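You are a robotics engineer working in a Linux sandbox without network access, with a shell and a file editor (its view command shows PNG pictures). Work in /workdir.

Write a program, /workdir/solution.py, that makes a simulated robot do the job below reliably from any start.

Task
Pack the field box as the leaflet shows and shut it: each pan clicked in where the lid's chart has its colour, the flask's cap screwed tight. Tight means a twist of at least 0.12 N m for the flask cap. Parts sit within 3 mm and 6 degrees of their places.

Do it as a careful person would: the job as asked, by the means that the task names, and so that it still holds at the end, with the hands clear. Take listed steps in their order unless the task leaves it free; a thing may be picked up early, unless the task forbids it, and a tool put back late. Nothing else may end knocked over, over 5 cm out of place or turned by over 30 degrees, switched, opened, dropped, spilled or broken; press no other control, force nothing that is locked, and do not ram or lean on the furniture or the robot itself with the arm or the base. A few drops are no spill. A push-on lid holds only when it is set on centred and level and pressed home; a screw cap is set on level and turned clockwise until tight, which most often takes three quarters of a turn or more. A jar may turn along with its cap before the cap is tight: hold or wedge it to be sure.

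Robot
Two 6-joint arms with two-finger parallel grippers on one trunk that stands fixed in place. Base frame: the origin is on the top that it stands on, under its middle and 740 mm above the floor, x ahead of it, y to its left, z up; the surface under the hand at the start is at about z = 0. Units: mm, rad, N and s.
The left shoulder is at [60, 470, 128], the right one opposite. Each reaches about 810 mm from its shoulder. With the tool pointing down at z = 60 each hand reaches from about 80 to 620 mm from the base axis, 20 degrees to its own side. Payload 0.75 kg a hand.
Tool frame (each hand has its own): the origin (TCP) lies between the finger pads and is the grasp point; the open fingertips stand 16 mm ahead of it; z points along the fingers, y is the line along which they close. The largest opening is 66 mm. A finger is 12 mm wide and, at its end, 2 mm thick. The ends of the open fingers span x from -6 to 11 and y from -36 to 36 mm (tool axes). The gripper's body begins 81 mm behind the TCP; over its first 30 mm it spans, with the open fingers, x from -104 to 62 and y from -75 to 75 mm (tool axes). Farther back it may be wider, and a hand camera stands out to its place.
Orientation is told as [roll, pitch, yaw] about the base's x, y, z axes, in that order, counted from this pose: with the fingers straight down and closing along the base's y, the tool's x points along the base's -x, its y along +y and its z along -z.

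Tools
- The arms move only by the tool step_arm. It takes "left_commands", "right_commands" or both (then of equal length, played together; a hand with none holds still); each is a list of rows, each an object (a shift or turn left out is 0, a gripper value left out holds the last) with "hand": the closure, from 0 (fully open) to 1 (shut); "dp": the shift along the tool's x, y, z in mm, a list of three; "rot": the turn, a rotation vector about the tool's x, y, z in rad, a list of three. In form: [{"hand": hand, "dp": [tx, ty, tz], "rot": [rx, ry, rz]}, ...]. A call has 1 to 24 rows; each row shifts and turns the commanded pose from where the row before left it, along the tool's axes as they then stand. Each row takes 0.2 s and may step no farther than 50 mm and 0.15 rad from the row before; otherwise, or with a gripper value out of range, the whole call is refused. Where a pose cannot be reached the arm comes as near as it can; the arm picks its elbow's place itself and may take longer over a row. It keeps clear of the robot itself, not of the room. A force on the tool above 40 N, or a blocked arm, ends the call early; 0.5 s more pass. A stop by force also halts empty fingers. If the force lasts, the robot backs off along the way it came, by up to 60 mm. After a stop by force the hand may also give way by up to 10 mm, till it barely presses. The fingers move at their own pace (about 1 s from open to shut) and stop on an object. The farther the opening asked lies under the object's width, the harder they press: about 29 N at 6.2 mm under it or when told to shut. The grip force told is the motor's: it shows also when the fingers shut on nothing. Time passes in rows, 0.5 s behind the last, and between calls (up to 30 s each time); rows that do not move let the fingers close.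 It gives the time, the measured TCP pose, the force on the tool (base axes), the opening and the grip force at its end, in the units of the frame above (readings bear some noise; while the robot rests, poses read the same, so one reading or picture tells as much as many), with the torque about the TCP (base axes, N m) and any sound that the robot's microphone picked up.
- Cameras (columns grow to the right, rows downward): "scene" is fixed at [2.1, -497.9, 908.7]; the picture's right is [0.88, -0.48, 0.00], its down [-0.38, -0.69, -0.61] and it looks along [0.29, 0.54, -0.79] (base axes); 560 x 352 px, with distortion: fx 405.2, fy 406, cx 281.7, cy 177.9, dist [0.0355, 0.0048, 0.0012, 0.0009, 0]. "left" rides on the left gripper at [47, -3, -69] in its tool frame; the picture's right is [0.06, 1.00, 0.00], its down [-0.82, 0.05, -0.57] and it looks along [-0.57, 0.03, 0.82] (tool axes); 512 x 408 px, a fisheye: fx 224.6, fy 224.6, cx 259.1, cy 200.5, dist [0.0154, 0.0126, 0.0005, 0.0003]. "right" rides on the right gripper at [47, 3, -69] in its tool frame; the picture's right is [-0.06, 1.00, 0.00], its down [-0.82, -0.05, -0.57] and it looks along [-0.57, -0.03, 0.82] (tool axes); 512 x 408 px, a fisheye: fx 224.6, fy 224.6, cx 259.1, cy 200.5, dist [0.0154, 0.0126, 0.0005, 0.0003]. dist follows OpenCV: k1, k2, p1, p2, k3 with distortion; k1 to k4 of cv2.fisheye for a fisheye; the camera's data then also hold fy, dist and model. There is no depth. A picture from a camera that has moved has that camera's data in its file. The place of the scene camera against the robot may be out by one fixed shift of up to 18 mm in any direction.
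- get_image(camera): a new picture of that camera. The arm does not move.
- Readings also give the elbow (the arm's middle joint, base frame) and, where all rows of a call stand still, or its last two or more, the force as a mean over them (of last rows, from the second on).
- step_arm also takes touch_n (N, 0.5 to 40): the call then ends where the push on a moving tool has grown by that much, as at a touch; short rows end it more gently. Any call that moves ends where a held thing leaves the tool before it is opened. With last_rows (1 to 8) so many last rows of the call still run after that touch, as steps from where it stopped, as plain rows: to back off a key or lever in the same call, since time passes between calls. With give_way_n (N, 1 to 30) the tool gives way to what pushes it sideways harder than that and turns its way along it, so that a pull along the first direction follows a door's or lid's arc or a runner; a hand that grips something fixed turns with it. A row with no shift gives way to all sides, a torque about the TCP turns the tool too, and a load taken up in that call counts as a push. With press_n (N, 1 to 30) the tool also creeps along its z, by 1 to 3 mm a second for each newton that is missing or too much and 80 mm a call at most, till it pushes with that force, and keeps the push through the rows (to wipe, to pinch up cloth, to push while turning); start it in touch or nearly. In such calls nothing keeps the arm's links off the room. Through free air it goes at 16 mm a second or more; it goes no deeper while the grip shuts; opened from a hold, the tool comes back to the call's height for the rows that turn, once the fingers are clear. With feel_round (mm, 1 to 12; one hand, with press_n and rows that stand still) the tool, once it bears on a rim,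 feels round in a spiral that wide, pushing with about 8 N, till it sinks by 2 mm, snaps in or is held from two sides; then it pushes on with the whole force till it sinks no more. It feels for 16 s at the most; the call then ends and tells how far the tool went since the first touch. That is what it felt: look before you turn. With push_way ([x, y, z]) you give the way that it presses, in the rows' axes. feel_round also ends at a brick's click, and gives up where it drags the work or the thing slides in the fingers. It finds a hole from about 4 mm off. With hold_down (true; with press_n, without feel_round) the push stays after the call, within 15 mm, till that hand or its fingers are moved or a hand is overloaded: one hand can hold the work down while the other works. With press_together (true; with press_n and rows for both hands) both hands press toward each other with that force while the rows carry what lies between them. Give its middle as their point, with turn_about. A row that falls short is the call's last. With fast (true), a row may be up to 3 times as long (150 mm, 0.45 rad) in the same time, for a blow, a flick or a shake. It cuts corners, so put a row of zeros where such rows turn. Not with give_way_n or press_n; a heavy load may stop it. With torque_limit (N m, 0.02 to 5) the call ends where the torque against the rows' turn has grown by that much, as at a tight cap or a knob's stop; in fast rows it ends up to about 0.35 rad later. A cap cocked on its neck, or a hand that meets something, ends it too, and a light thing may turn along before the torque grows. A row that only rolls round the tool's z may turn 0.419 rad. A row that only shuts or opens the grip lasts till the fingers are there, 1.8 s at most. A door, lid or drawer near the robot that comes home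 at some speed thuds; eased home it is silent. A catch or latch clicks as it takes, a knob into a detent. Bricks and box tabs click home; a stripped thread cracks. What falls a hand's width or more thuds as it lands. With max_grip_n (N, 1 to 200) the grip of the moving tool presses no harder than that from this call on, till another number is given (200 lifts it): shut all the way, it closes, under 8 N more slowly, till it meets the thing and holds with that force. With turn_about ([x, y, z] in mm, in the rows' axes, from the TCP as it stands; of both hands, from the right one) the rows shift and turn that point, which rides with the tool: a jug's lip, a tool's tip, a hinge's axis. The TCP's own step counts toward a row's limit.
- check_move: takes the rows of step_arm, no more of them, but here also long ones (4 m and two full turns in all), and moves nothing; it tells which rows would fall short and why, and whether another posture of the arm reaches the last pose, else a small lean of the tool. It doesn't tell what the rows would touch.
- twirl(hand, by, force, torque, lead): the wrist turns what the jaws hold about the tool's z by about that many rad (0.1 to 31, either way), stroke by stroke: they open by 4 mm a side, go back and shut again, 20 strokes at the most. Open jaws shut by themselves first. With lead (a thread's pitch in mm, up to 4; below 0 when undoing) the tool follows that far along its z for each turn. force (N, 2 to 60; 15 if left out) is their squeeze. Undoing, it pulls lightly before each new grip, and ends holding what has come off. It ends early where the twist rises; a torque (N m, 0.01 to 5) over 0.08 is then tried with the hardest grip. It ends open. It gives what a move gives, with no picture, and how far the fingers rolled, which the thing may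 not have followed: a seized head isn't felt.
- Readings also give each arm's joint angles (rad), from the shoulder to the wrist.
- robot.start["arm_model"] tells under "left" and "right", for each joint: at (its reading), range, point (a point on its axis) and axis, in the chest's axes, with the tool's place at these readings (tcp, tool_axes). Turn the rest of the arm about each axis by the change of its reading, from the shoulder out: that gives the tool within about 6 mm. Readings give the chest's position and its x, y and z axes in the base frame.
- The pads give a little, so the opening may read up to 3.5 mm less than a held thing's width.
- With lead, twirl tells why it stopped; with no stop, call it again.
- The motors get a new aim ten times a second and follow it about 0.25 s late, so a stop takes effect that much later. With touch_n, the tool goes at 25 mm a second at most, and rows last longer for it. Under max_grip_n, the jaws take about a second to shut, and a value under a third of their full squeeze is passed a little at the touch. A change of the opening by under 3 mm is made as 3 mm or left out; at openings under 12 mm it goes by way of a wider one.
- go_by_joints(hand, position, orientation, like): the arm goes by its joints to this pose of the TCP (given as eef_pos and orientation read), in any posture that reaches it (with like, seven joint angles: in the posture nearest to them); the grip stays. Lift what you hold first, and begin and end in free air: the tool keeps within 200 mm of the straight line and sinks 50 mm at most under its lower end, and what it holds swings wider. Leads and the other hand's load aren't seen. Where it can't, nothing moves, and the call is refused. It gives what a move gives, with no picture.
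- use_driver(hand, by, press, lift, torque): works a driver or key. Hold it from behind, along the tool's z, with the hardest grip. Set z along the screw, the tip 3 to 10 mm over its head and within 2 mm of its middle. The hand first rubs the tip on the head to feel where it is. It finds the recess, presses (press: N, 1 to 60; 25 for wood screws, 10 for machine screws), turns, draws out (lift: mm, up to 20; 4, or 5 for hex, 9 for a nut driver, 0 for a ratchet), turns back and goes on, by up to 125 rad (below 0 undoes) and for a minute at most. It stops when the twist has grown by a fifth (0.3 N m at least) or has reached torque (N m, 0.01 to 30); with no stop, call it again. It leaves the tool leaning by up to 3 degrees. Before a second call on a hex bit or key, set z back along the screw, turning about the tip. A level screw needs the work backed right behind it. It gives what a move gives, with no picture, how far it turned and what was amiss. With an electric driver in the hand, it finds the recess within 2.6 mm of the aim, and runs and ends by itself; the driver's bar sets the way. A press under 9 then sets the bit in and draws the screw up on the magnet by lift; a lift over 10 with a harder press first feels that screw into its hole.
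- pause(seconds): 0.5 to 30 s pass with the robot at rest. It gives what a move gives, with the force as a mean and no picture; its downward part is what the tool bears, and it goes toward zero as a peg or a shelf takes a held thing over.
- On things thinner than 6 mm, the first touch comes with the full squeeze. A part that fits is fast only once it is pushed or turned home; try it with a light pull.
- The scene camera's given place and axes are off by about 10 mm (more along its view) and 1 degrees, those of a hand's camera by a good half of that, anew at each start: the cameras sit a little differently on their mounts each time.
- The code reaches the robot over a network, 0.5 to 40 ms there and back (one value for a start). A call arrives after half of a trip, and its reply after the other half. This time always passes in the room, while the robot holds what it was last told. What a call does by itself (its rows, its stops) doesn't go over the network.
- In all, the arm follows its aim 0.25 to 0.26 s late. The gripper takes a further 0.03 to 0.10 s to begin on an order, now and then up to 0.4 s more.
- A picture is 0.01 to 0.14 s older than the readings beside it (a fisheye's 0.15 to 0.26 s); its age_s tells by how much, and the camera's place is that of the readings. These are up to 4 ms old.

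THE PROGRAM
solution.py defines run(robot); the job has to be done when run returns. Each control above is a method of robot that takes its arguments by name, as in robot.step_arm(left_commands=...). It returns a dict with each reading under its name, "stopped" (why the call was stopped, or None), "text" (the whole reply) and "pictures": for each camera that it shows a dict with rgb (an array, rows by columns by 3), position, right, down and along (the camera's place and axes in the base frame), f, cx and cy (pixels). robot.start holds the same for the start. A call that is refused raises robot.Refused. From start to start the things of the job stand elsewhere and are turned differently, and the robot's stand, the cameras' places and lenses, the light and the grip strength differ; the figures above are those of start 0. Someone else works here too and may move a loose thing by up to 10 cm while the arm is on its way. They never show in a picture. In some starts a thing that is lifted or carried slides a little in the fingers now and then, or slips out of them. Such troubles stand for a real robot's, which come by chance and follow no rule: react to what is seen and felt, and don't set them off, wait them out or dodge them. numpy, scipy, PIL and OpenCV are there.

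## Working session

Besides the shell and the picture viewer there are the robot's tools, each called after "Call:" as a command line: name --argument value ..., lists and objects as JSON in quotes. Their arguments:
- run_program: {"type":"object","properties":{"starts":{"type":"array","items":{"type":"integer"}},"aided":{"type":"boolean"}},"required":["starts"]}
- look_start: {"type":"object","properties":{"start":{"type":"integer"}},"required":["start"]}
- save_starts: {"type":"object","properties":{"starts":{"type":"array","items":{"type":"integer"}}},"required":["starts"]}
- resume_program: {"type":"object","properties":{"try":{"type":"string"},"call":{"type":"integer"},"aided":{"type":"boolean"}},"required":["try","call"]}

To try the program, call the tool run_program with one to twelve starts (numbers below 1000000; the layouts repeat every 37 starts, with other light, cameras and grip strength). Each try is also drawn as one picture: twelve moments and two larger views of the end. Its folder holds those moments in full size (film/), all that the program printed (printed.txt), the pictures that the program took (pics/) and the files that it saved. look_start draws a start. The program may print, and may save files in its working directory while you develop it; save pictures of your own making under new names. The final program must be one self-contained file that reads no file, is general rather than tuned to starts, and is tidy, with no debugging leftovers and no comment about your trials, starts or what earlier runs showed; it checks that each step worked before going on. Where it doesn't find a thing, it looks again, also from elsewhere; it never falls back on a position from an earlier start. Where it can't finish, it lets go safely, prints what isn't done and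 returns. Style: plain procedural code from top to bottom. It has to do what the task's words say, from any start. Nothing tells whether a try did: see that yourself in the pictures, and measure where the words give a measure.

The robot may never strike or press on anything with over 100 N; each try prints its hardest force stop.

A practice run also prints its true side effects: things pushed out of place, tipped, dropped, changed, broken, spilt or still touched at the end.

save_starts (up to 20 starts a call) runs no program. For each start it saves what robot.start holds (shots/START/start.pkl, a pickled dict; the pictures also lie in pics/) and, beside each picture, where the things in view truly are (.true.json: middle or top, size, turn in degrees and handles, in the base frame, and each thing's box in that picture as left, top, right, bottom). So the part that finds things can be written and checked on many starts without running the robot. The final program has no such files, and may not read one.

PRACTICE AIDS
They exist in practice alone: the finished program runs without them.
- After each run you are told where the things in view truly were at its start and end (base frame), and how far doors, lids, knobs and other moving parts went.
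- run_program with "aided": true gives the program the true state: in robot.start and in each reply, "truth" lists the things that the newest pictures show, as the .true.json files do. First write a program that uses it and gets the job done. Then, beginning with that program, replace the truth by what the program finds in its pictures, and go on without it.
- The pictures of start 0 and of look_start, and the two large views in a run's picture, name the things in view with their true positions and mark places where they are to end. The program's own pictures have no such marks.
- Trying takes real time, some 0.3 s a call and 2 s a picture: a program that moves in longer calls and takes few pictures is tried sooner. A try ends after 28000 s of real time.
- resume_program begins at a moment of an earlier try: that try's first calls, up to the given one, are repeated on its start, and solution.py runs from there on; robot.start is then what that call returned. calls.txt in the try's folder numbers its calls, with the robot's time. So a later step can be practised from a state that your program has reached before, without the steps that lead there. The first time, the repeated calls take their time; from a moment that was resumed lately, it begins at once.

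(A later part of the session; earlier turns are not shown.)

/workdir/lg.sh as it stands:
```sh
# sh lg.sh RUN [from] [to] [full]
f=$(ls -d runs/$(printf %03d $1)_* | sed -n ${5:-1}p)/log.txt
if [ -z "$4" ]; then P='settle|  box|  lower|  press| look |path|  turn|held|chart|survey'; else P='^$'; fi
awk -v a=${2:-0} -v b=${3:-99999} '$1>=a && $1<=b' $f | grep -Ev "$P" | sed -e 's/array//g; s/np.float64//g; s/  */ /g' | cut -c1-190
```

```bash
cd /workdir; sh lg.sh 36 0 9999 "" 2 | awk '/===== flask/,0' | cut -c1-170 | head -90
```

```text
 454.6 ===== flask
 454.6 plan flask 7.74 7.74 ('right', 33) [-0. -3.03 7.75 -1.93 -1.93 -0.52] None
 470.6 seen flask 0.96 (([2.51, 0.34, 1.53]), (0.0)) ([353.0, -139.0, 18.0], -90.0, 0, [4.0, 31.0], ([-98.8 , 211.37, 18. ]))
 475.5 closed 40.70 33.00
 488.0 hover [-1.15 -1.24 10.13 -0.72 0.29 -0.08] [ 0.16 -3.54 8.06] ([124.0, -9.0, 29.0], 10.0, 1, [15.0, 43.0], ([104.15, 43.58, 29. ]))
 495.2 hover [ 0.96 -0.78 6.38 -0.69 -0.06 0.14] [ 0.17 -3.45 7.87] ([124.0, -7.0, 25.0], 10.0, 1, [11.0, 39.0], ([103.8 , 41.61, 25. ]))
 496.5 hover [ 2.38 -1.41 10.87 -0.63 -0.16 0.34] [ 0.14 -3.55 8.08] ([124.0, -6.0, 30.0], 10.0, 1, [16.0, 44.0], ([103.63, 40.62, 30. ]))
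 502.8 hover [ 0.86 -0.83 6.41 0.19 -0.64 -0.24] [ 0.15 -3.44 7.79] ([124.0, -7.0, 25.0], 10.0, 2, [11.0, 39.0], ([103.8 , 41.61, 25. ]))
 504.0 hover [ 0.77 -2.29 10.53 0.15 -0.56 -0.34] [ 0.15 -3.53 8.03] ([125.0, -6.0, 31.0], 10.0, 2, [16.0, 45.0], ([102.64, 40.8 , 31. ]))
 509.4 hover [ 0.89 0.04 6.16 -0.17 -0.02 0.09] [ 0.16 -3.47 7.85] ([123.0, -7.0, 25.0], 10.0, 1, [11.0, 39.0], ([104.79, 41.43, 25. ]))
 510.7 hover [ 1.82 -0.04 11.11 -0.16 -0.02 0.12] [ 0.14 -3.53 8.04] ([124.0, -7.0, 30.0], 10.0, 1, [16.0, 44.0], ([103.8 , 41.61, 30. ]))
 520.9 hover [-0.36 -0.44 0.56 0.18 0.43 0.12] [ 0.19 -3.37 7.93] ([124.0, -9.0, 20.0], 10.0, 2, [5.0, 34.0], ([103.98, 42.59, 20. ]))
 525.4 after flask 1.00 [ 0.32 -0.3 -0.04 -0.47 0.07 -0.28] ([123.0, -9.0, 19.0], 10.0, 0, [5.0, 32.0], ([104.96, 42.42, 19. ]))
 525.4 ===== cap
 525.4 plan cap 0.66 0.66 ('right', 20) [ 2.99 -1.72 3.59 -0.77 -2.87 -0.07] None
 547.2 seen cap 1.00 (([ 2.68, -0.2 , 0.08]), (0.0)) None
 552.3 closed 35.70 33.00
 563.8 hover [ 1.25 0.14 11.43 1.08 -1.02 -0.1 ] [ 1.9 -0.96 3.33] None
 569.2 hover [-1.26 -0.42 1.62 -0.44 -1.21 0.13] [ 1.8 -0.96 3.37] None
 575.4 after cap 0.95 [-0.56 -0.16 1.83 0.07 0.02 -1.07] None
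 575.4 strokes ((12.099551486634935), 'left', (0.3490658503988659)) [350. 340. 330. 320. 310. 300.]
 588.2 cap 0.86 [-0.06 -0.13 2.27 0.16 0.18 0. ] [218.62 51.46 3.32] ([124.0, -9.0, 19.0], 10.0, 0, [5.0, 32.0], ([102.99, 42.77, 19. ]))
 590.6 cap 1.00 [-0.24 0.11 1.5 -0.01 -0.23 -0. ] [218.98 51.68 3.32] ([124.0, -9.0, 19.0], 10.0, 0, [5.0, 32.0], ([102.99, 42.77, 19. ]))
 594.7 closed 35.30
 605.9 cap 0.19 [-0.09 -0.4 0.18 -0.01 0.02 -0. ] [219.52 52.07 3.32] ([126.0, -4.0, 26.0], 11.0, 17, [5.0, 48.0], ([101.31, 39. , 26. ]))
 605.9 TROUBLE cap the cap cannot be made out on the flask
 609.6 strokes ((10.670980058063506), 'left', (0.3490658503988659)) [350. 340. 330. 320. 310. 300. 290.]
 613.2 cap 0.85 [ 0.91 0.09 1.97 0.27 -0.08 -0. ] [219.49 52.27 3.32] ([124.0, -7.0, 19.0], 10.0, 0, [5.0, 32.0], ([103.8 , 41.61, 19. ]))
 616.5 cap 1.00 [-0.03 0.27 1.64 -0. -0.22 -0. ] [219.6 52.47 3.31] ([124.0, -7.0, 19.0], 10.0, 0, [5.0, 32.0], ([103.8 , 41.61, 19. ]))
 620.4 closed 35.30
 633.4 cap 1.00 [-0.47 -0.27 1.69 -0.02 -0.14 -0. ] [219.78 52.56 3.31] ([124.0, -7.0, 19.0], 9.0, 0, [5.0, 32.0], ([103.8 , 41.61, 19. ]))
 635.5 closed 35.70
 648.6 cap 1.00 [-0.12 -0.4 1.51 -0.02 -0.1 0. ] [219.85 52.55 3.31] ([124.0, -8.0, 19.0], 10.0, 0, [5.0, 32.0], ([103.98, 42.59, 19. ]))
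 652.2 closed 35.30
 665.2 cap 1.00 [-0.52 0.55 1.59 -0. -0.1 -0. ] [219.94 52.51 3.31] ([123.0, -8.0, 19.0], 10.0, 0, [5.0, 32.0], ([104.96, 42.42, 19. ]))
 666.9 closed 35.30
 679.9 cap 1.00 [ 0.13 0.11 1.48 -0.09 -0.1 0. ] [220.02 52.53 3.31] ([123.0, -8.0, 19.0], 10.0, 0, [5.0, 32.0], ([104.96, 42.42, 19. ]))
 681.6 closed 35.70
 694.6 cap 1.00 [ 0.02 0.14 1.47 -0.05 -0.1 0. ] [220.15 52.46 3.31] ([123.0, -8.0, 19.0], 10.0, 0, [5.0, 32.0], ([104.96, 42.42, 19. ]))
 696.8 closed 35.30
 709.8 cap 1.00 [ 0.07 -0.1 1.47 -0.18 -0.14 0. ] [219.98 52.36 3.32] ([124.0, -8.0, 19.0], 9.0, 0, [5.0, 32.0], ([103.98, 42.59, 19. ]))
 711.0 closed 35.30
 724.0 cap 1.00 [ 0.32 0.16 1.62 -0.07 -0.13 0. ] [220.21 52.44 3.32] ([124.0, -8.0, 19.0], 9.0, 0, [5.0, 32.0], ([103.98, 42.59, 19. ]))
 726.7 closed 35.70
 739.7 cap 1.00 [-0.32 0.17 1.56 -0.04 -0.2 -0. ] [220.42 52.48 3.32] ([124.0, -8.0, 19.0], 9.0, 0, [5.0, 32.0], ([103.98, 42.59, 19. ]))
 741.3 closed 35.70
 749.6 cap 1.00 [ 0.37 -0.33 2.15 -0.07 -0.11 -0. ] [220.55 52.44 3.32] ([124.0, -8.0, 19.0], 9.0, 0, [5.0, 32.0], ([103.98, 42.59, 19. ]))
 749.6 ===== sponge
 749.6 plan sponge 0.94 0.94 ('right', 9) [-3.45 0. 9.09 3.13 -0. 0.27] None
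 759.0 seen sponge 0.98 (([ 3.38, -0.66, -2.61]), (0.0)) ([354.0, -289.0, 15.0], -85.0, 0, [4.0, 26.0], ([-73.74, 359.26, 15. ]))
 763.7 closed 23.90 7.60
 778.4 hover [ 1.19 0.41 7.83 -0.05 -1.2 -0.12] [-4.43 0.29 6.49] ([113.0, 45.0, 24.0], 9.0, 2, [13.0, 36.0], ([105.61, -11.51, 24. ]))
 784.5 hover [-0.66 -0.58 -0.2 0.53 -1.06 0.2 ] [-4.53 0.25 6.5 ] ([115.0, 46.0, 17.0], 10.0, 2, [5.0, 29.0], ([103.46, -12.15, 17. ]))
 789.8 after sponge 0.95 [-0.78 -0.09 0.05 0.01 -0.06 -0.28] ([115.0, 46.0, 16.0], 10.0, 0, [5.0, 27.0], ([103.46, -12.15, 16. ]))
 789.8 ===== tube
 789.8 plan tube 2.72 2.72 ('left', 14) [0.29 0. 8.07 0. 2.79 0. ] None
 801.1 seen tube 0.82 (([ 0.93, -1.13, -0.53]), (0.0)) ([384.0, 227.0, 12.0], -87.0, 5, [3.0, 21.0], ([-192.88, -143.69, 12. ]))
 807.3 closed 17.50 9.50
 812.0 TROUBLE tube the tube slipped out of the fingers
 815.1 search tube 0.87 [319.48 165.66 -0.11 0. 0. -7.44] ([320.0, 163.0, 4.0], 82.0, 169, [-10.0, 19.0], ([-118.74, -91.78, 4. ]))
 815.1 plan tube 6.86 6.86 ('left', 14) [0.29 0. 8.07 0. 2.79 0. ] None
 824.8 seen tube 0.84 (([-1.13, -0.43, -0.92]), (0.0)) ([320.0, 163.0, 4.0], 82.0, 169, [-10.0, 19.0], ([-118.74, -91.78, 4. ]))
 831.0 closed 17.90 9.20
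 841.3 hover [ 0.57 1.15 10.51 0.5 0.26 1.1 ] [0.11 0.65 8.87] ([170.0, 16.0, 21.0], 10.0, 171, [7.0, 35.0], ([54.51, 26.94, 21. ]))
 847.6 hover [-3.17 1.93 -0.06 -0.54 0.71 -2.15] [ 0.25 -0.8 8.77] ([169.0, 20.0, 10.0], 9.0, 171, [-3.0, 24.0], ([54.8 , 22.83, 10. ]))
 848.8 hover [-7.52 -0.56 6.66 -0.05 7.06 1.14] [ 7.11 -0.28 3.89] ([168.0, 17.0, 11.0], 11.0, 171, [-3.0, 25.0], ([56.3 , 25.61, 11. ]))
 850.1 hover [-8.81 -0.21 10.32 0.12 7.37 0.96] [ 7.48 -0.2 3.62] ([168.0, 18.0, 14.0], 11.0, 171, [1.0, 28.0], ([56.13, 24.63, 14. ]))
 858.5 hover [ 4.42 0.65 2.29 -0.68 -0.24 -0.43] [ 4.11 -0.68 6.06] ([170.0, 9.0, 10.0], 10.0, 167, [-6.0, 26.0], ([55.72, 33.84, 10. ]))
 862.2 hover [-0.41 -1.16 2.25 0.01 0.69 -0.19] [4.14 0.38 6.03] ([168.0, 13.0, 10.0], 10.0, 168, [-6.0, 25.0], ([57. , 29.55, 10. ]))
 866.2 after tube 0.74 [-0.23 0.42 1.62 -0.16 1.77 0.32] ([169.0, 13.0, 9.0], 9.0, 169, [-5.0, 24.0], ([56.01, 29.73, 9. ]))
 866.2 ===== brush
 866.2 plan brush 4.15 4.15 ('right', 18) [ 3.29 0. 1.67 -0. -2.79 -0. ] None
 877.3 seen brush 0.94 (([ 2.93, 0.51, -0.74]), (0.0)) ([183.0, -215.0, 18.0], -90.0, 5, [12.0, 23.0], ([ 81.82, 256.69, 18. ]))
 881.0 closed 9.50 33.10
 903.8 hover [-0.45 0.1 12.31 0.14 -0.35 -0.07] [3.97 0.01 1.99] ([254.0, 111.0, 29.0], -170.0, 1, [22.0, 36.0], ([-44.71, -52.03, 29. ]))
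 911.8 hover [-0.19 0.8 -0.66 0.58 -0.27 -0.07] [3.98 0.02 2.02] ([254.0, 110.0, 16.0], -170.0, 1, [9.0, 22.0], ([-44.54, -51.04, 16. ]))
 916.5 after brush 1.00 [-0.28 -0.17 -1.32 -0.24 -0.26 -0.12] ([254.0, 111.0, 15.0], -170.0, 13, [9.0, 22.0], ([-44.71, -52.03, 15. ]))
 916.5 ===== eraser
 916.5 plan eraser 0.83 0.83 ('left', 7) [-0. -3.45 8.3 2.13 2.13 -0.19] None
 932.6 seen eraser 0.96 (([ 3.11, 3.07, -2.96]), (0.0)) ([384.0, 282.0, 12.0], 0.0, 0, [4.0, 20.0], ([-202.43, -197.85, 12. ]))
 936.4 closed 38.40 14.10
 943.9 hover [-0.14 -0.95 12.01 -0.13 -0.55 0.55] [-0.08 -2.1 7.62] ([126.0, 90.0, 25.0], 11.0, 3, [17.0, 34.0], ([ 84.99, -53.57, 25. ]))
 948.1 hover [-0.89 -3.21 3.85 -0.36 -0.07 0.02] [ 0.23 -2.2 6.52] ([126.0, 87.0, 18.0], 10.0, 2, [10.0, 26.0], ([ 85.51, -50.62, 18. ]))
 949.5 hover [-1.45 -5.97 8.39 -0.15 -0.31 0.35] [ 0.21 -2.19 6.52] ([126.0, 84.0, 23.0], 10.0, 2, [14.0, 31.0], ([ 86.03, -47.66, 23. ]))
 956.7 hover [ 0.91 0.29 1.53 1.3 0.48 -0.15] [-0.03 -2.33 6.35] ([127.0, 91.0, 15.0], 10.0, 1, [7.0, 23.0], ([ 83.83, -54.38, 15. ]))
 967.5 after eraser 0.98 [ 0.19 -1.11 -1.03 0.72 0.03 0.36] ([127.0, 89.0, 13.0], 10.0, 0, [5.0, 21.0], ([ 84.18, -52.41, 13. ]))
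 967.5 ===== insert
 967.5 plan insert 0.83 0.83 ('right', 1) [-3.5 0. 3. 3.14 -0. 0. ] None
 981.8 seen insert 0.98 (([ 2.05, 0.84, -0.6 ]), (0.0)) ([258.0, -215.0, 10.0], -90.0, 0, [4.0, 15.0], ([ 7.96, 269.72, 10. ]))
 987.0 closed 50.90 33.20
```

View /workdir/runs/036_start28/film.png

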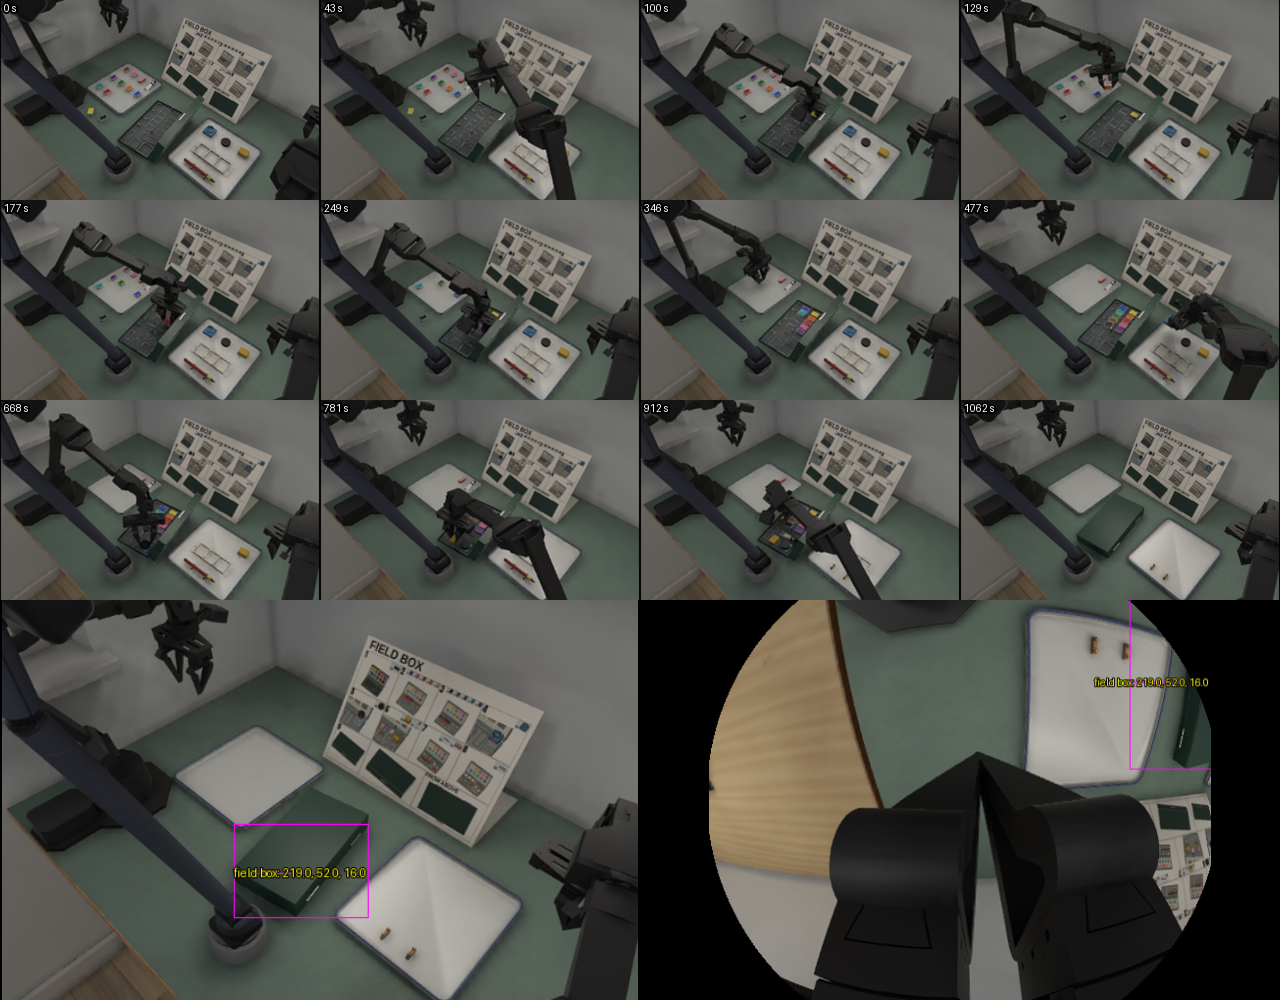

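```bash
cd /workdir; cat lg.sh; cat dev.py; ls runs | tail -5; wc -l src/*.py
```

```text
# sh lg.sh RUN [from] [to] [full]
f=$(ls -d runs/$(printf %03d $1)_* | sed -n ${5:-1}p)/log.txt
if [ -z "$4" ]; then P='settle|  box|  lower|  press| look |path|  turn|held|chart|survey'; else P='^$'; fi
awk -v a=${2:-0} -v b=${3:-99999} '$1>=a && $1<=b' $f | grep -Ev "$P" | sed -e 's/array//g; s/np.float64//g; s/  */ /g' | cut -c1-190
import sys,pickle,glob,time,types
for f in sorted(glob.glob('src/[a-h]_*.py')): exec(compile(open(f).read(),f,'exec'))
from sheet import sheet,plot
np.set_printoptions(precision=2,suppress=True,linewidth=200)
ld=lambda f:pickle.load(open(f,'rb'))
def lv(f):
    d=ld(f); v=view_of(d['hand'],d['pic'],d['r']); v['truth']=d.get('truth'); v['r']=d['r']; return v
def fresh(n):
    st=ld(f'shots/{n%37}/start.pkl'); W.clear()
    W.update(robot=types.SimpleNamespace(start=st),reply=st,state=np.zeros(21),spread=np.diag(np.r_[ARM_SPREAD,ARM_SPREAD,1,1,1]**2),left={"held":None},right={"held":None},lid=None,boxed={},loose={},trays=[],rests=None,hints={},wrong={},fallen=set(),failed={},sounds=[],seats={n:p["seat"] for n,p in PARTS.items()})
    return st
def draw(v,sets,k=2,gam=0.7):
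    im=(255*(cv2.resize(v['rgb'],None,fx=k,fy=k,interpolation=cv2.INTER_CUBIC).clip(0,255)/255)**gam).astype(np.uint8)
    for i,P in enumerate(sets):
        for q in P: cv2.circle(im,tuple(int(a) for a in (q+.5)*k),globals().get("R",1),[(255,0,0),(0,255,0),(0,90,255),(255,255,0)][i%4],-1)
    return im
def note(*a): print(*a)
def lw(run,n):
    import glob as g
    dr=g.glob('runs/%03d_*'%run)[0]; d=ld(f'{dr}/V_{n}.pkl'); W.clear(); W.update(rests=None,hints={},wrong={},fallen=set()); W.update(d["W"]); W['reply']=d['r']
    v=view_of(d['hand'],d['pic'],d['r']); v['truth']=d.get('truth'); return v
def px(v,T,marks): return project(v['lens'],apply(inv(camera_in(v))@T,marks[:,:3]))
def save(ims,out='tmp/o.png'):
    from PIL import Image
    Image.fromarray(np.hstack(ims) if isinstance(ims,list) else ims).save(out)
DEG=[1,1,1,57.3,57.3,57.3]
033_start4
034_start9
035_start29
036_start11
036_start28
  297 src/a_math.py
  204 src/a_parts.py
  419 src/b_vision.py
  256 src/c_plan.py
  196 src/d_motion.py
  137 src/e_survey.py
  287 src/f_handle.py
  154 src/g_close.py
  105 src/h_job.py
 2055 total
```

```bash
cd /workdir; sh lg.sh 36 0 9999 "" 1 | cut -c1-220 | head -300
```

```text
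 84.8 search vermilion pan 0.95 [ 96.5 262.32 -0.04 0. 0. 121.57] ([101.0, 260.0, 7.0], -148.0, 0, [0.0, 13.0], ([-144.23, 225.17, 7. ]))
 84.8 ===== lemon pan
 84.8 plan lemon pan 1.11 1.11 ('left', 2) [ 0. 3.45 6.09 2.13 -2.13 0.19] None
 99.7 seen lemon pan 0.98 (([ 1.21, -2.39, 0.31]), (0.0)) ([186.0, 255.0, 11.0], 91.0, 0, [4.0, 17.0], ([-59.46, 217.21, 11. ]))
 103.3 closed 31.00 28.00
 117.4 hover [-0.46 0.02 9.95 -0.34 0.43 0.05] [0.1 3.88 5.06] ([152.0, 76.0, 21.0], 2.0, 1, [14.0, 28.0], ([-99.68, 39.5 , 21. ]))
 125.3 step ['heard: snap'] None
 130.0 after lemon pan 1.00 [ 0.07 -0.05 0.16 0.02 0.01 -0.17] ([153.0, 75.0, 12.0], 2.0, 0, [5.0, 18.0], ([-99.68, 39.5 , 12. ]))
 130.0 ===== tangerine pan
 130.0 plan tangerine pan 0.45 0.45 ('left', 0) [ 0. 3.5 6. 2.22 -2.22 -0. ] None
 138.6 seen tangerine pan 1.00 (([ 5.13, -0.91, 0.72]), (0.0)) ([286.0, 265.0, 11.0], -90.0, 0, [4.0, 17.0], ([ 39.87, 224.75, 11. ]))
 142.2 closed 31.00 27.70
 155.4 hover [ 1.13 0.79 5.98 -0.22 -0.56 0.51] [0.05 4.03 3.74] ([180.0, 75.0, 18.0], -177.0, 1, [11.0, 25.0], ([-72.7 , 38.56, 18. ]))
 163.2 step ['heard: snap'] None
 168.1 after tangerine pan 1.00 [-0. 0. -0.01 -0.01 0.03 -1.08] ([180.0, 75.0, 12.0], -178.0, 0, [5.0, 18.0], ([-73.01, 39.88, 12. ]))
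 168.1 ===== vermilion pan
 168.1 plan vermilion pan 0.86 0.86 ('left', 1) [-0. -3.5 6. 2.22 2.22 0. ] None
 181.4 seen vermilion pan 0.86 (([ 0.61, -2.64, 0.49]), (0.0)) ([101.0, 260.0, 7.0], -148.0, 0, [0.0, 13.0], ([-142.22, 228.76, 7. ]))
 185.8 closed 31.00 27.80
 188.0 TROUBLE vermilion pan there is no free way for the left arm
 238.3 plan vermilion pan 0.33 0.33 ('left', 0) [ 0. 3.5 6. 2.22 -2.22 -0. ] None
 253.3 seen vermilion pan 0 None ([228.0, 338.0, 11.0], -179.0, 0, [4.0, 17.0], ([-11.31, 300. , 11. ]))
 253.3 seen vermilion pan 0.99 (([45.61, 69.62, -0.67]), (0.0)) ([228.0, 338.0, 11.0], -179.0, 0, [4.0, 17.0], ([-11.31, 300. , 11. ]))
 253.3 plan vermilion pan 0.24 0.24 ('left', 0) [ 0. 3.5 6. 2.22 -2.22 -0. ] None
 255.9 seen vermilion pan 1.00 (([-0.5 , 0.24, 1.07]), (0.0)) ([228.0, 338.0, 11.0], -179.0, 0, [4.0, 17.0], ([-11.31, 300. , 11. ]))
 259.9 closed 31.00 27.90
 274.7 hover [ 0.17 -0.48 6.15 0.15 0.23 0.02] [0.02 2.83 5.34] ([207.0, 77.0, 18.0], -177.0, 0, [11.0, 25.0], ([-45.95, 40.46, 18. ]))
 279.9 step ['heard: snap'] None
 284.6 after vermilion pan 1.00 [ 0.17 0.3 -0.99 -0.37 0.32 0.13] ([207.0, 76.0, 12.0], -177.0, 0, [5.0, 18.0], ([-46. , 39.46, 12. ]))
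 284.6 ===== opera pan
 284.6 plan opera pan 0.25 0.25 ('left', 1) [-0. -3.5 6. 2.22 2.22 0. ] None
 303.2 seen opera pan 1.00 (([4.46, 0.08, 0.58]), (0.0)) ([373.0, 316.0, 11.0], -100.0, 0, [4.0, 17.0], ([132.34, 270.44, 11. ]))
 306.3 closed 31.00 27.90
 317.7 hover [-0.19 -0.14 10.04 -0.25 0.07 0.15] [ 0.09 -4.25 4.96] ([234.0, 78.0, 21.0], -177.0, 0, [14.0, 28.0], ([-18.93, 40.05, 21. ]))
 325.1 step ['heard: snap'] None
 329.7 after opera pan 1.00 [-0.19 0.11 0.52 -0.4 0.1 0.11] ([234.0, 78.0, 12.0], -177.0, 0, [5.0, 18.0], ([-17.93, 39.99, 12. ]))
 329.7 ===== mauve pan
 329.7 plan mauve pan 0.31 0.31 ('left', 0) [ 0. 3.5 6. 2.22 -2.22 -0. ] None
 338.5 seen mauve pan 0.99 (([ 3.42, -0.35, -0.59]), (0.0)) ([293.0, 377.0, 11.0], -88.0, 0, [4.0, 17.0], ([ 56.64, 335.5 , 11. ]))
 342.8 closed 31.00 27.70
 358.3 hover [ 0.13 0.18 8.33 -0.33 -0.17 -0.02] [0.09 2.71 5.57] ([260.0, 79.0, 21.0], -178.0, 1, [14.0, 28.0], ([ 8.09, 39.63, 21. ]))
 366.0 step ['heard: snap'] None
 370.5 after mauve pan 1.00 [ 0.03 0.04 -0.18 -0.29 -0.04 0.23] ([261.0, 79.0, 12.0], -177.0, 0, [5.0, 18.0], ([ 9.08, 39.58, 12. ]))
 370.5 ===== azure pan
 370.5 plan azure pan 4.60 4.60 ('left', 23) [-0. -3.03 6.25 -1.93 -1.93 -0.52] None
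 379.6 seen azure pan 0.99 (([ 4.27, -1.39, 0.39]), (0.0)) ([283.0, 209.0, 11.0], -93.0, 0, [4.0, 17.0], ([ 37.86, 168.25, 11. ]))
 383.7 closed 31.00 28.20
 394.7 hover [ 0.24 -0.9 7.46 -0.02 -0.23 0.22] [-0.05 -2.2 6.09] ([156.0, 24.0, 19.0], -177.0, 1, [12.0, 26.0], ([-98.65, -9.85, 19. ]))
 402.8 step ['heard: snap'] None
 407.4 after azure pan 1.00 [ 0.16 0.01 -0.83 -0.04 0.12 -0.13] ([155.0, 24.0, 12.0], -177.0, 0, [5.0, 18.0], ([-99.65, -9.8 , 12. ]))
 407.4 ===== lagoon pan
 407.4 plan lagoon pan 2.98 2.98 ('left', 6) [ 0. 3.29 6.17 2.03 -2.03 0.36] None
 417.2 seen lagoon pan 0.99 (([ 3.57, -0.87, -0.35]), (0.0)) ([209.0, 382.0, 11.0], -98.0, 0, [4.0, 17.0], ([-26.99, 344.89, 11. ]))
 420.3 closed 31.00 28.20
 435.1 hover [ 0.13 0.61 6.86 0.07 -0.09 -0.04] [0.05 2.54 4.71] ([183.0, 25.0, 19.0], 3.0, 1, [12.0, 26.0], ([-71.64, -10.26, 19. ]))
 441.7 step ['heard: snap'] None
 442.6 step ['heard: pop'] None
 442.6 hover [ 0.22 0.53 0.3 0.83 0.48 -0.67] [0.05 2.47 4.86] ([182.0, 25.0, 13.0], 2.0, 0, [6.0, 20.0], ([-73.63, -10.16, 13. ]))
 459.5 TROUBLE lagoon pan the lagoon pan did not click in
 460.9 plan lagoon pan 0.00 0.00 ('left', 0) [ 0. 3.5 6. 2.22 -2.22 -0. ] None
 463.3 seen lagoon pan 0.98 (([ 0.3 , -7.5 , 0.81]), (0.0)) ([182.0, 18.0, 13.0], 2.0, 0, [6.0, 20.0], ([-73.87, -9.87, 13. ]))
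 467.5 closed 31.00 27.50
 473.1 hover [-0.54 -0.23 7.47 0.03 -0.23 0.07] [-0.01 4.56 5.97] ([182.0, 18.0, 19.0], 4.0, 0, [13.0, 26.0], ([-73.87, -9.87, 19. ]))
 479.6 step ['heard: snap'] None
 484.3 after lagoon pan 1.00 [ 0.08 -0.11 0.14 -0.34 -0.19 0.02] ([182.0, 18.0, 12.0], 4.0, 0, [5.0, 18.0], ([-73.87, -9.87, 12. ]))
 484.3 ===== leaf green pan
 484.3 plan leaf green pan 0.14 0.14 ('left', 0) [ 0. 3.5 6. 2.22 -2.22 -0. ] None
 493.5 seen leaf green pan 0.98 (([ 3.36, -0.08, -1.6 ]), (0.0)) ([289.0, 321.0, 11.0], -86.0, 0, [4.0, 17.0], ([ 54.01, 284.93, 11. ]))
 496.8 closed 31.00 28.30
 509.2 hover [-1.11 0.29 7.41 -0.1 0.14 0.28] [0.03 3.9 3.27] ([209.0, 21.0, 20.0], -176.0, 1, [13.0, 27.0], ([-46.73, -8.76, 20. ]))
 524.7 hover [-0.1 0.76 0.13 0.1 -0.24 0.13] [0.03 3.9 3.27] ([210.0, 19.0, 13.0], -176.0, 1, [6.0, 20.0], ([-45.8 , -9.83, 13. ]))
 533.9 step ['heard: snap'] None
 538.0 after leaf green pan 1.00 [-0.1 0.32 -1.23 -0.33 -0.04 -0.15] ([210.0, 19.0, 12.0], -176.0, 0, [5.0, 18.0], ([-45.8 , -9.83, 12. ]))
 538.0 ===== earth brown pan
 538.0 plan earth brown pan 0.09 0.09 ('left', 0) [ 0. 3.5 6. 2.22 -2.22 -0. ] None
 547.9 seen earth brown pan 1.00 (([ 2.72, 1.08, -1.68]), (0.0)) ([377.0, 372.0, 11.0], -91.0, 0, [4.0, 17.0], ([145.42, 330.66, 11. ]))
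 552.5 closed 31.00 28.30
 566.1 hover [-0.07 1.01 7.23 0.12 0.25 0.02] [0.07 2.73 5.14] ([237.0, 21.0, 19.0], -176.0, 1, [12.0, 26.0], ([-18.72, -9.72, 19. ]))
 575.9 step ['heard: snap'] None
 580.6 after earth brown pan 1.00 [-0.04 0.13 -0.65 -0.39 -0.12 0.19] ([236.0, 21.0, 12.0], -176.0, 0, [5.0, 18.0], ([-19.72, -9.65, 12. ]))
 580.6 ===== black pan
 580.6 plan black pan 0.45 0.45 ('left', 1) [-0. -3.5 6. 2.22 2.22 0. ] None
 588.2 seen black pan 0.92 (([ 2.56, -0.28, -0.28]), (0.0)) ([178.0, 339.0, 11.0], -12.0, 0, [4.0, 17.0], ([-55.4 , 311.62, 11. ]))
 593.4 closed 31.00 27.90
 608.8 hover [-2.86 4.34 10.32 3.17 0.06 -0.49] [-0.26 -2.53 6.68] None
 619.8 step ['heard: snap'] None
 624.9 after black pan 1.00 [ 0.06 -0.26 -1.52 1.19 0.22 -0.29] None
 624.9 ===== flask
 624.9 plan flask 6.07 6.07 ('right', 13) [-0. -3.29 7.67 -2.03 -2.03 -0.36] None
 638.6 seen flask 0.95 (([ 2.4 , -1.34, 1. ]), (0.0)) ([362.0, -197.0, 18.0], -92.0, 0, [4.0, 31.0], ([ 91.62, -237.97, 18. ]))
 644.2 closed 40.80 28.40
 653.8 hover [ 1.29 0.44 8.16 -0.82 0.25 -0.38] [ 0.04 -3.26 8.76] ([356.0, 84.0, 27.0], -86.0, 1, [13.0, 41.0], ([105.24, 42.76, 27. ]))
 663.2 hover [ 0.89 1.72 6.56 0.68 -0.18 0.56] [-0.07 -3.28 8.62] ([356.0, 84.0, 25.0], -86.0, 1, [12.0, 39.0], ([105.24, 42.76, 25. ]))
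 664.3 hover [ 1.15 2.16 11.14 0.79 -0. 0.65] [ 0.03 -3.3 8.66] ([356.0, 85.0, 30.0], -86.0, 1, [16.0, 44.0], ([105.31, 43.76, 30. ]))
 672.1 hover [ 2.58 0.58 6.61 -0.07 -0.24 0.08] [ 0.06 -3.28 8.67] ([358.0, 84.0, 26.0], -86.0, 0, [12.0, 39.0], ([107.23, 42.62, 26. ]))
 673.3 hover [ 2.38 -1.01 10.65 -0.3 -0.33 -0.03] [-0.05 -3.27 8.62] ([358.0, 83.0, 30.0], -86.0, 0, [16.0, 43.0], ([107.16, 41.63, 30. ]))
 683.0 hover [3.4 1.75 7.87 0.8 0.12 0.08] [ 0.06 -3.29 8.55] ([359.0, 85.0, 27.0], -86.0, 1, [13.0, 41.0], ([108.3 , 43.55, 27. ]))
 684.2 hover [ 5.25 3.13 10.15 0.88 -0.06 0.32] [ 0.01 -3.28 8.54] ([359.0, 85.0, 29.0], -86.0, 1, [15.0, 43.0], ([108.3 , 43.55, 29. ]))
 693.2 hover [-0.59 -0.66 -0.12 -0.49 0.14 -0.11] [ 0.06 -3.2 8.87] ([355.0, 82.0, 19.0], -86.0, 1, [5.0, 33.0], ([104.1 , 40.84, 19. ]))
 697.5 after flask 0.97 [-0.71 -0.25 0.36 0.31 0.22 0.02] ([355.0, 82.0, 19.0], -86.0, 0, [5.0, 32.0], ([104.1 , 40.84, 19. ]))
 697.5 ===== cap
 697.5 plan cap 2.24 2.24 ('right', 58) [ 2.85 1.64 6.07 -0.73 2.71 0.13] None
 719.4 seen cap 1.00 (([ 4.64, -3.32, 1.07]), (0.0)) None
 723.4 closed 35.30 28.20
 732.5 hover [ 0.76 0.33 8.69 0.99 -0.4 -0.15] [2.08 1.23 5.68] None
 740.9 hover [ 1.1 0.04 0.87 -0.35 -0.07 -0.29] [2.26 1.45 5.45] None
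 744.8 after cap 0.78 [ 0.63 -0.25 1.45 0.51 -0.79 -0.84] None
 744.8 strokes ((4.838508025509039), 'left', (0.0)) [270. 260. 250. 240. 230. 220. 210. 200. 190. 180. 170. 160. 150.]
 756.1 cap 1.00 [ 0.34 0.66 1.27 -0.05 -0.12 -0. ] [254.06 37.01 0.08] ([356.0, 83.0, 19.0], -86.0, 0, [5.0, 32.0], ([105.17, 41.77, 19. ]))
 760.3 cap 0.84 [ 0.2 0.25 1.21 -0.29 0.07 0. ] [253.7 37.3 0.08] ([356.0, 83.0, 19.0], -86.0, 0, [5.0, 32.0], ([105.17, 41.77, 19. ]))
 764.8 closed 35.50
 788.6 cap 0.95 [-0.48 -0.13 0.85 -0.19 0.06 -0. ] [253.58 37.38 0.08] ([355.0, 83.0, 19.0], -87.0, 0, [5.0, 32.0], ([104.17, 41.84, 19. ]))
 790.8 closed 35.30
 814.6 cap 0.91 [-0.21 0.4 1.04 -0.13 -0.1 -0. ] [253.46 37.58 0.08] ([354.0, 83.0, 19.0], -86.0, 0, [5.0, 32.0], ([103.17, 41.9 , 19. ]))
 819.1 closed 35.80
 843.0 cap 0.87 [-0.24 -0.12 1.17 -0.26 0.01 0. ] [253.26 37.91 0.08] ([354.0, 84.0, 19.0], -86.0, 0, [5.0, 32.0], ([103.17, 41.9 , 19. ]))
 845.6 closed 35.50
 869.4 cap 0.72 [-0.02 0.12 1.08 -0.27 0.1 0. ] [252.46 39.06 0.09] ([352.0, 89.0, 19.0], -85.0, 0, [5.0, 32.0], ([103.16, 43.17, 19. ]))
 873.6 closed 35.30
 886.3 cap 1.00 [ 0.33 -0.77 1.32 -0.15 0.1 -0. ] [252.19 40.27 0.09] ([351.0, 90.0, 19.0], -86.0, 0, [5.0, 32.0], ([103.16, 43.17, 19. ]))
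 886.3 ===== sponge
 886.3 plan sponge 1.51 1.51 ('right', 5) [-0. -3.45 9.09 -2.13 -2.13 -0.19] None
 897.7 seen sponge 0.98 (([ 0.38, -1.6 , -1.53]), (0.0)) ([357.0, -347.0, 15.0], -87.0, 0, [4.0, 26.0], ([ 71.05, -392.69, 15. ]))
 904.2 closed 31.70 4.80
 919.2 hover [-0.25 1.47 7.98 0.1 0.03 -0.18] [-0.15 -4.96 9.56] ([355.0, 37.0, 24.0], -175.0, 2, [12.0, 35.0], ([102.52, -9.97, 24. ]))
 927.0 hover [ 0.23 -0.47 -1.18 -0.25 -0.35 -0.52] [-0.1 -4.92 9.64] ([357.0, 36.0, 16.0], -175.0, 1, [5.0, 28.0], ([104.43, -11.14, 16. ]))
 931.0 after sponge 1.00 [-0.46 -0.08 -1.22 -0.08 -0.14 -1.2 ] ([356.0, 36.0, 16.0], -176.0, 0, [5.0, 27.0], ([103.43, -11.06, 16. ]))
 931.0 ===== tube
 931.0 plan tube 20.63 inf ('left', 187) [25.71 0.31 8.93 2.84 -0.07 -0.5 ] [270. -60. 0.]
 951.6 seen tube 0.51 (([ 5.69, 9.24, -1.87]), (0.0)) ([366.0, 205.0, 12.0], -91.0, 5, [3.0, 21.0], ([128.12, 156.43, 12. ]))
 951.6 seen tube 0.51 (([ 5.69, 9.24, -1.87]), (0.0)) ([366.0, 205.0, 12.0], -91.0, 5, [3.0, 21.0], ([128.12, 156.43, 12. ]))
 951.6 TROUBLE tube the tube is not where it was
 970.7 search tube 0.77 [364.95 213. 4.06 0. 0. -5.1 ] ([366.0, 205.0, 12.0], -91.0, 5, [3.0, 21.0], ([128.12, 156.43, 12. ]))
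 970.7 plan tube inf inf () None inf
 970.7 TROUBLE tube no arm can take the tube to its place
 977.5 plan tube inf inf () None inf
 977.5 TROUBLE tube no arm can take the tube to its place
 982.9 plan tube inf inf () None inf
 982.9 TROUBLE tube no arm can take the tube to its place
 987.4 plan tube inf inf () None inf
 987.4 TROUBLE tube no arm can take the tube to its place
 993.0 plan tube inf inf () None inf
 993.0 TROUBLE tube no arm can take the tube to its place
 998.9 plan tube inf inf () None inf
 998.9 TROUBLE tube no arm can take the tube to its place
1004.9 plan tube inf inf () None inf
1004.9 TROUBLE tube no arm can take the tube to its place
1010.5 plan tube inf inf () None inf
1010.5 TROUBLE tube no arm can take the tube to its place
1017.0 plan tube inf inf () None inf
1017.0 TROUBLE tube no arm can take the tube to its place
1022.9 ===== brush
1022.9 plan brush 0.22 0.22 ('right', 0) [3.5 0. 1.5 0. 3.14 0. ] None
1034.9 seen brush 0.87 (([ 2.32, -0.35, -0.86]), (0.0)) ([189.0, -267.0, 18.0], -92.0, 5, [12.0, 23.0], ([ -89.34, -298.35, 18. ]))
1039.7 closed 9.60 28.20
1048.5 hover [ 0.47 -1.06 8.79 -0.19 0.26 -0.19] [ 1.62 -0.03 2.73] ([212.0, -19.0, 26.0], 5.0, 4, [20.0, 32.0], ([-44.82, -53.3 , 26. ]))
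1054.7 hover [-0.9 -0.54 -0.3 -0.87 0.9 -0.05] [2.22 0.07 2.22] ([211.0, -19.0, 17.0], 6.0, 4, [10.0, 23.0], ([-45.81, -53.21, 17. ]))
1058.7 after brush 0.95 [-0.55 -0.18 -2.85 -0.28 -0.11 -0.05] ([211.0, -19.0, 15.0], 5.0, 38, [8.0, 23.0], ([-45.81, -53.21, 15. ]))
1058.7 ===== eraser
1058.7 plan eraser 0.76 0.76 ('left', 4) [ 0. 3.45 7.09 2.13 -2.13 0.19] None
1068.5 seen eraser 1.00 (([3.25, 1.25, 0.01]), (0.0)) ([370.0, 260.0, 12.0], -4.0, 0, [4.0, 20.0], ([136.9 , 210.87, 12. ]))
1073.0 closed 38.20 13.60
1084.8 hover [ 0.38 -0.25 8.41 -2.03 -0.42 0.49] [0.17 3.33 7.55] ([341.0, -9.0, 24.0], 6.0, 3, [15.0, 32.0], ([ 84.57, -54.58, 24. ]))
1092.8 hover [-0.88 -0.27 0.41 0.32 0.81 -0.12] [0.11 3.37 7.52] ([341.0, -9.0, 15.0], 5.0, 6, [6.0, 24.0], ([ 84.57, -54.58, 15. ]))
1096.8 after eraser 0.98 [-0.46 -0.22 -0.2 -0.67 0.44 0.31] ([341.0, -8.0, 13.0], 5.0, 0, [5.0, 21.0], ([ 84.65, -53.58, 13. ]))
1096.8 ===== insert
1096.8 plan insert 0.63 0.63 ('right', 1) [-3.5 0. 3. 3.14 -0. 0. ] None
1112.2 seen insert 1.00 (([ 1.5 , -0.08, -0.89]), (0.0)) ([264.0, -269.0, 10.0], -92.0, 0, [4.0, 15.0], ([ -14.8 , -306.88, 10. ]))
1118.3 closed 51.10 27.90
1128.6 hover [ 0.58 1.21 17.61 1.13 -0.23 -0.36] [-3.55 -0.06 1.98] ([204.0, 47.0, 42.0], 5.0, 0, [36.0, 48.0], ([-47.03, 13.15, 42. ]))
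1140.1 hover [-0.46 0.45 0.29 0.52 0.02 0.2 ] [-3.5 -0.01 1.99] ([205.0, 48.0, 24.0], 6.0, 0, [19.0, 30.0], ([-45.95, 14.06, 24. ]))
1144.5 after insert 0.93 [ 0.02 0.23 -0.09 -0.25 -0.26 0.23] ([205.0, 48.0, 24.0], 6.0, 0, [18.0, 29.0], ([-45.95, 14.06, 24. ]))
1144.5 ===== lid
1154.5 after flask 0.82 [ 1.08 -0.32 0.26 -1.1 -0.24 -0.89] ([351.0, 90.0, 19.0], -86.0, 0, [5.0, 32.0], ([103.16, 43.17, 19. ]))
1154.5 after sponge 0.79 [-0.21 -0.03 -0.92 -0.26 0.05 -1.41] ([356.0, 36.0, 16.0], -176.0, 0, [5.0, 27.0], ([103.43, -11.06, 16. ]))
1154.5 after brush 0.96 [-1.78 -1.07 -1.5 -0.09 -1.26 0.3 ] ([211.0, -19.0, 15.0], 5.0, 38, [8.0, 23.0], ([-45.81, -53.21, 15. ]))
1154.5 after eraser 0.98 [ 0.44 -2.23 -1.31 -1.42 -0.38 0.21] ([341.0, -8.0, 13.0], 5.0, 0, [5.0, 21.0], ([ 84.65, -53.58, 13. ]))
1154.5 after insert 1.00 [-0.42 0.38 0.24 -0.13 0.78 0.3 ] ([205.0, 48.0, 24.0], 6.0, 0, [18.0, 29.0], ([-45.95, 14.06, 24. ]))
```

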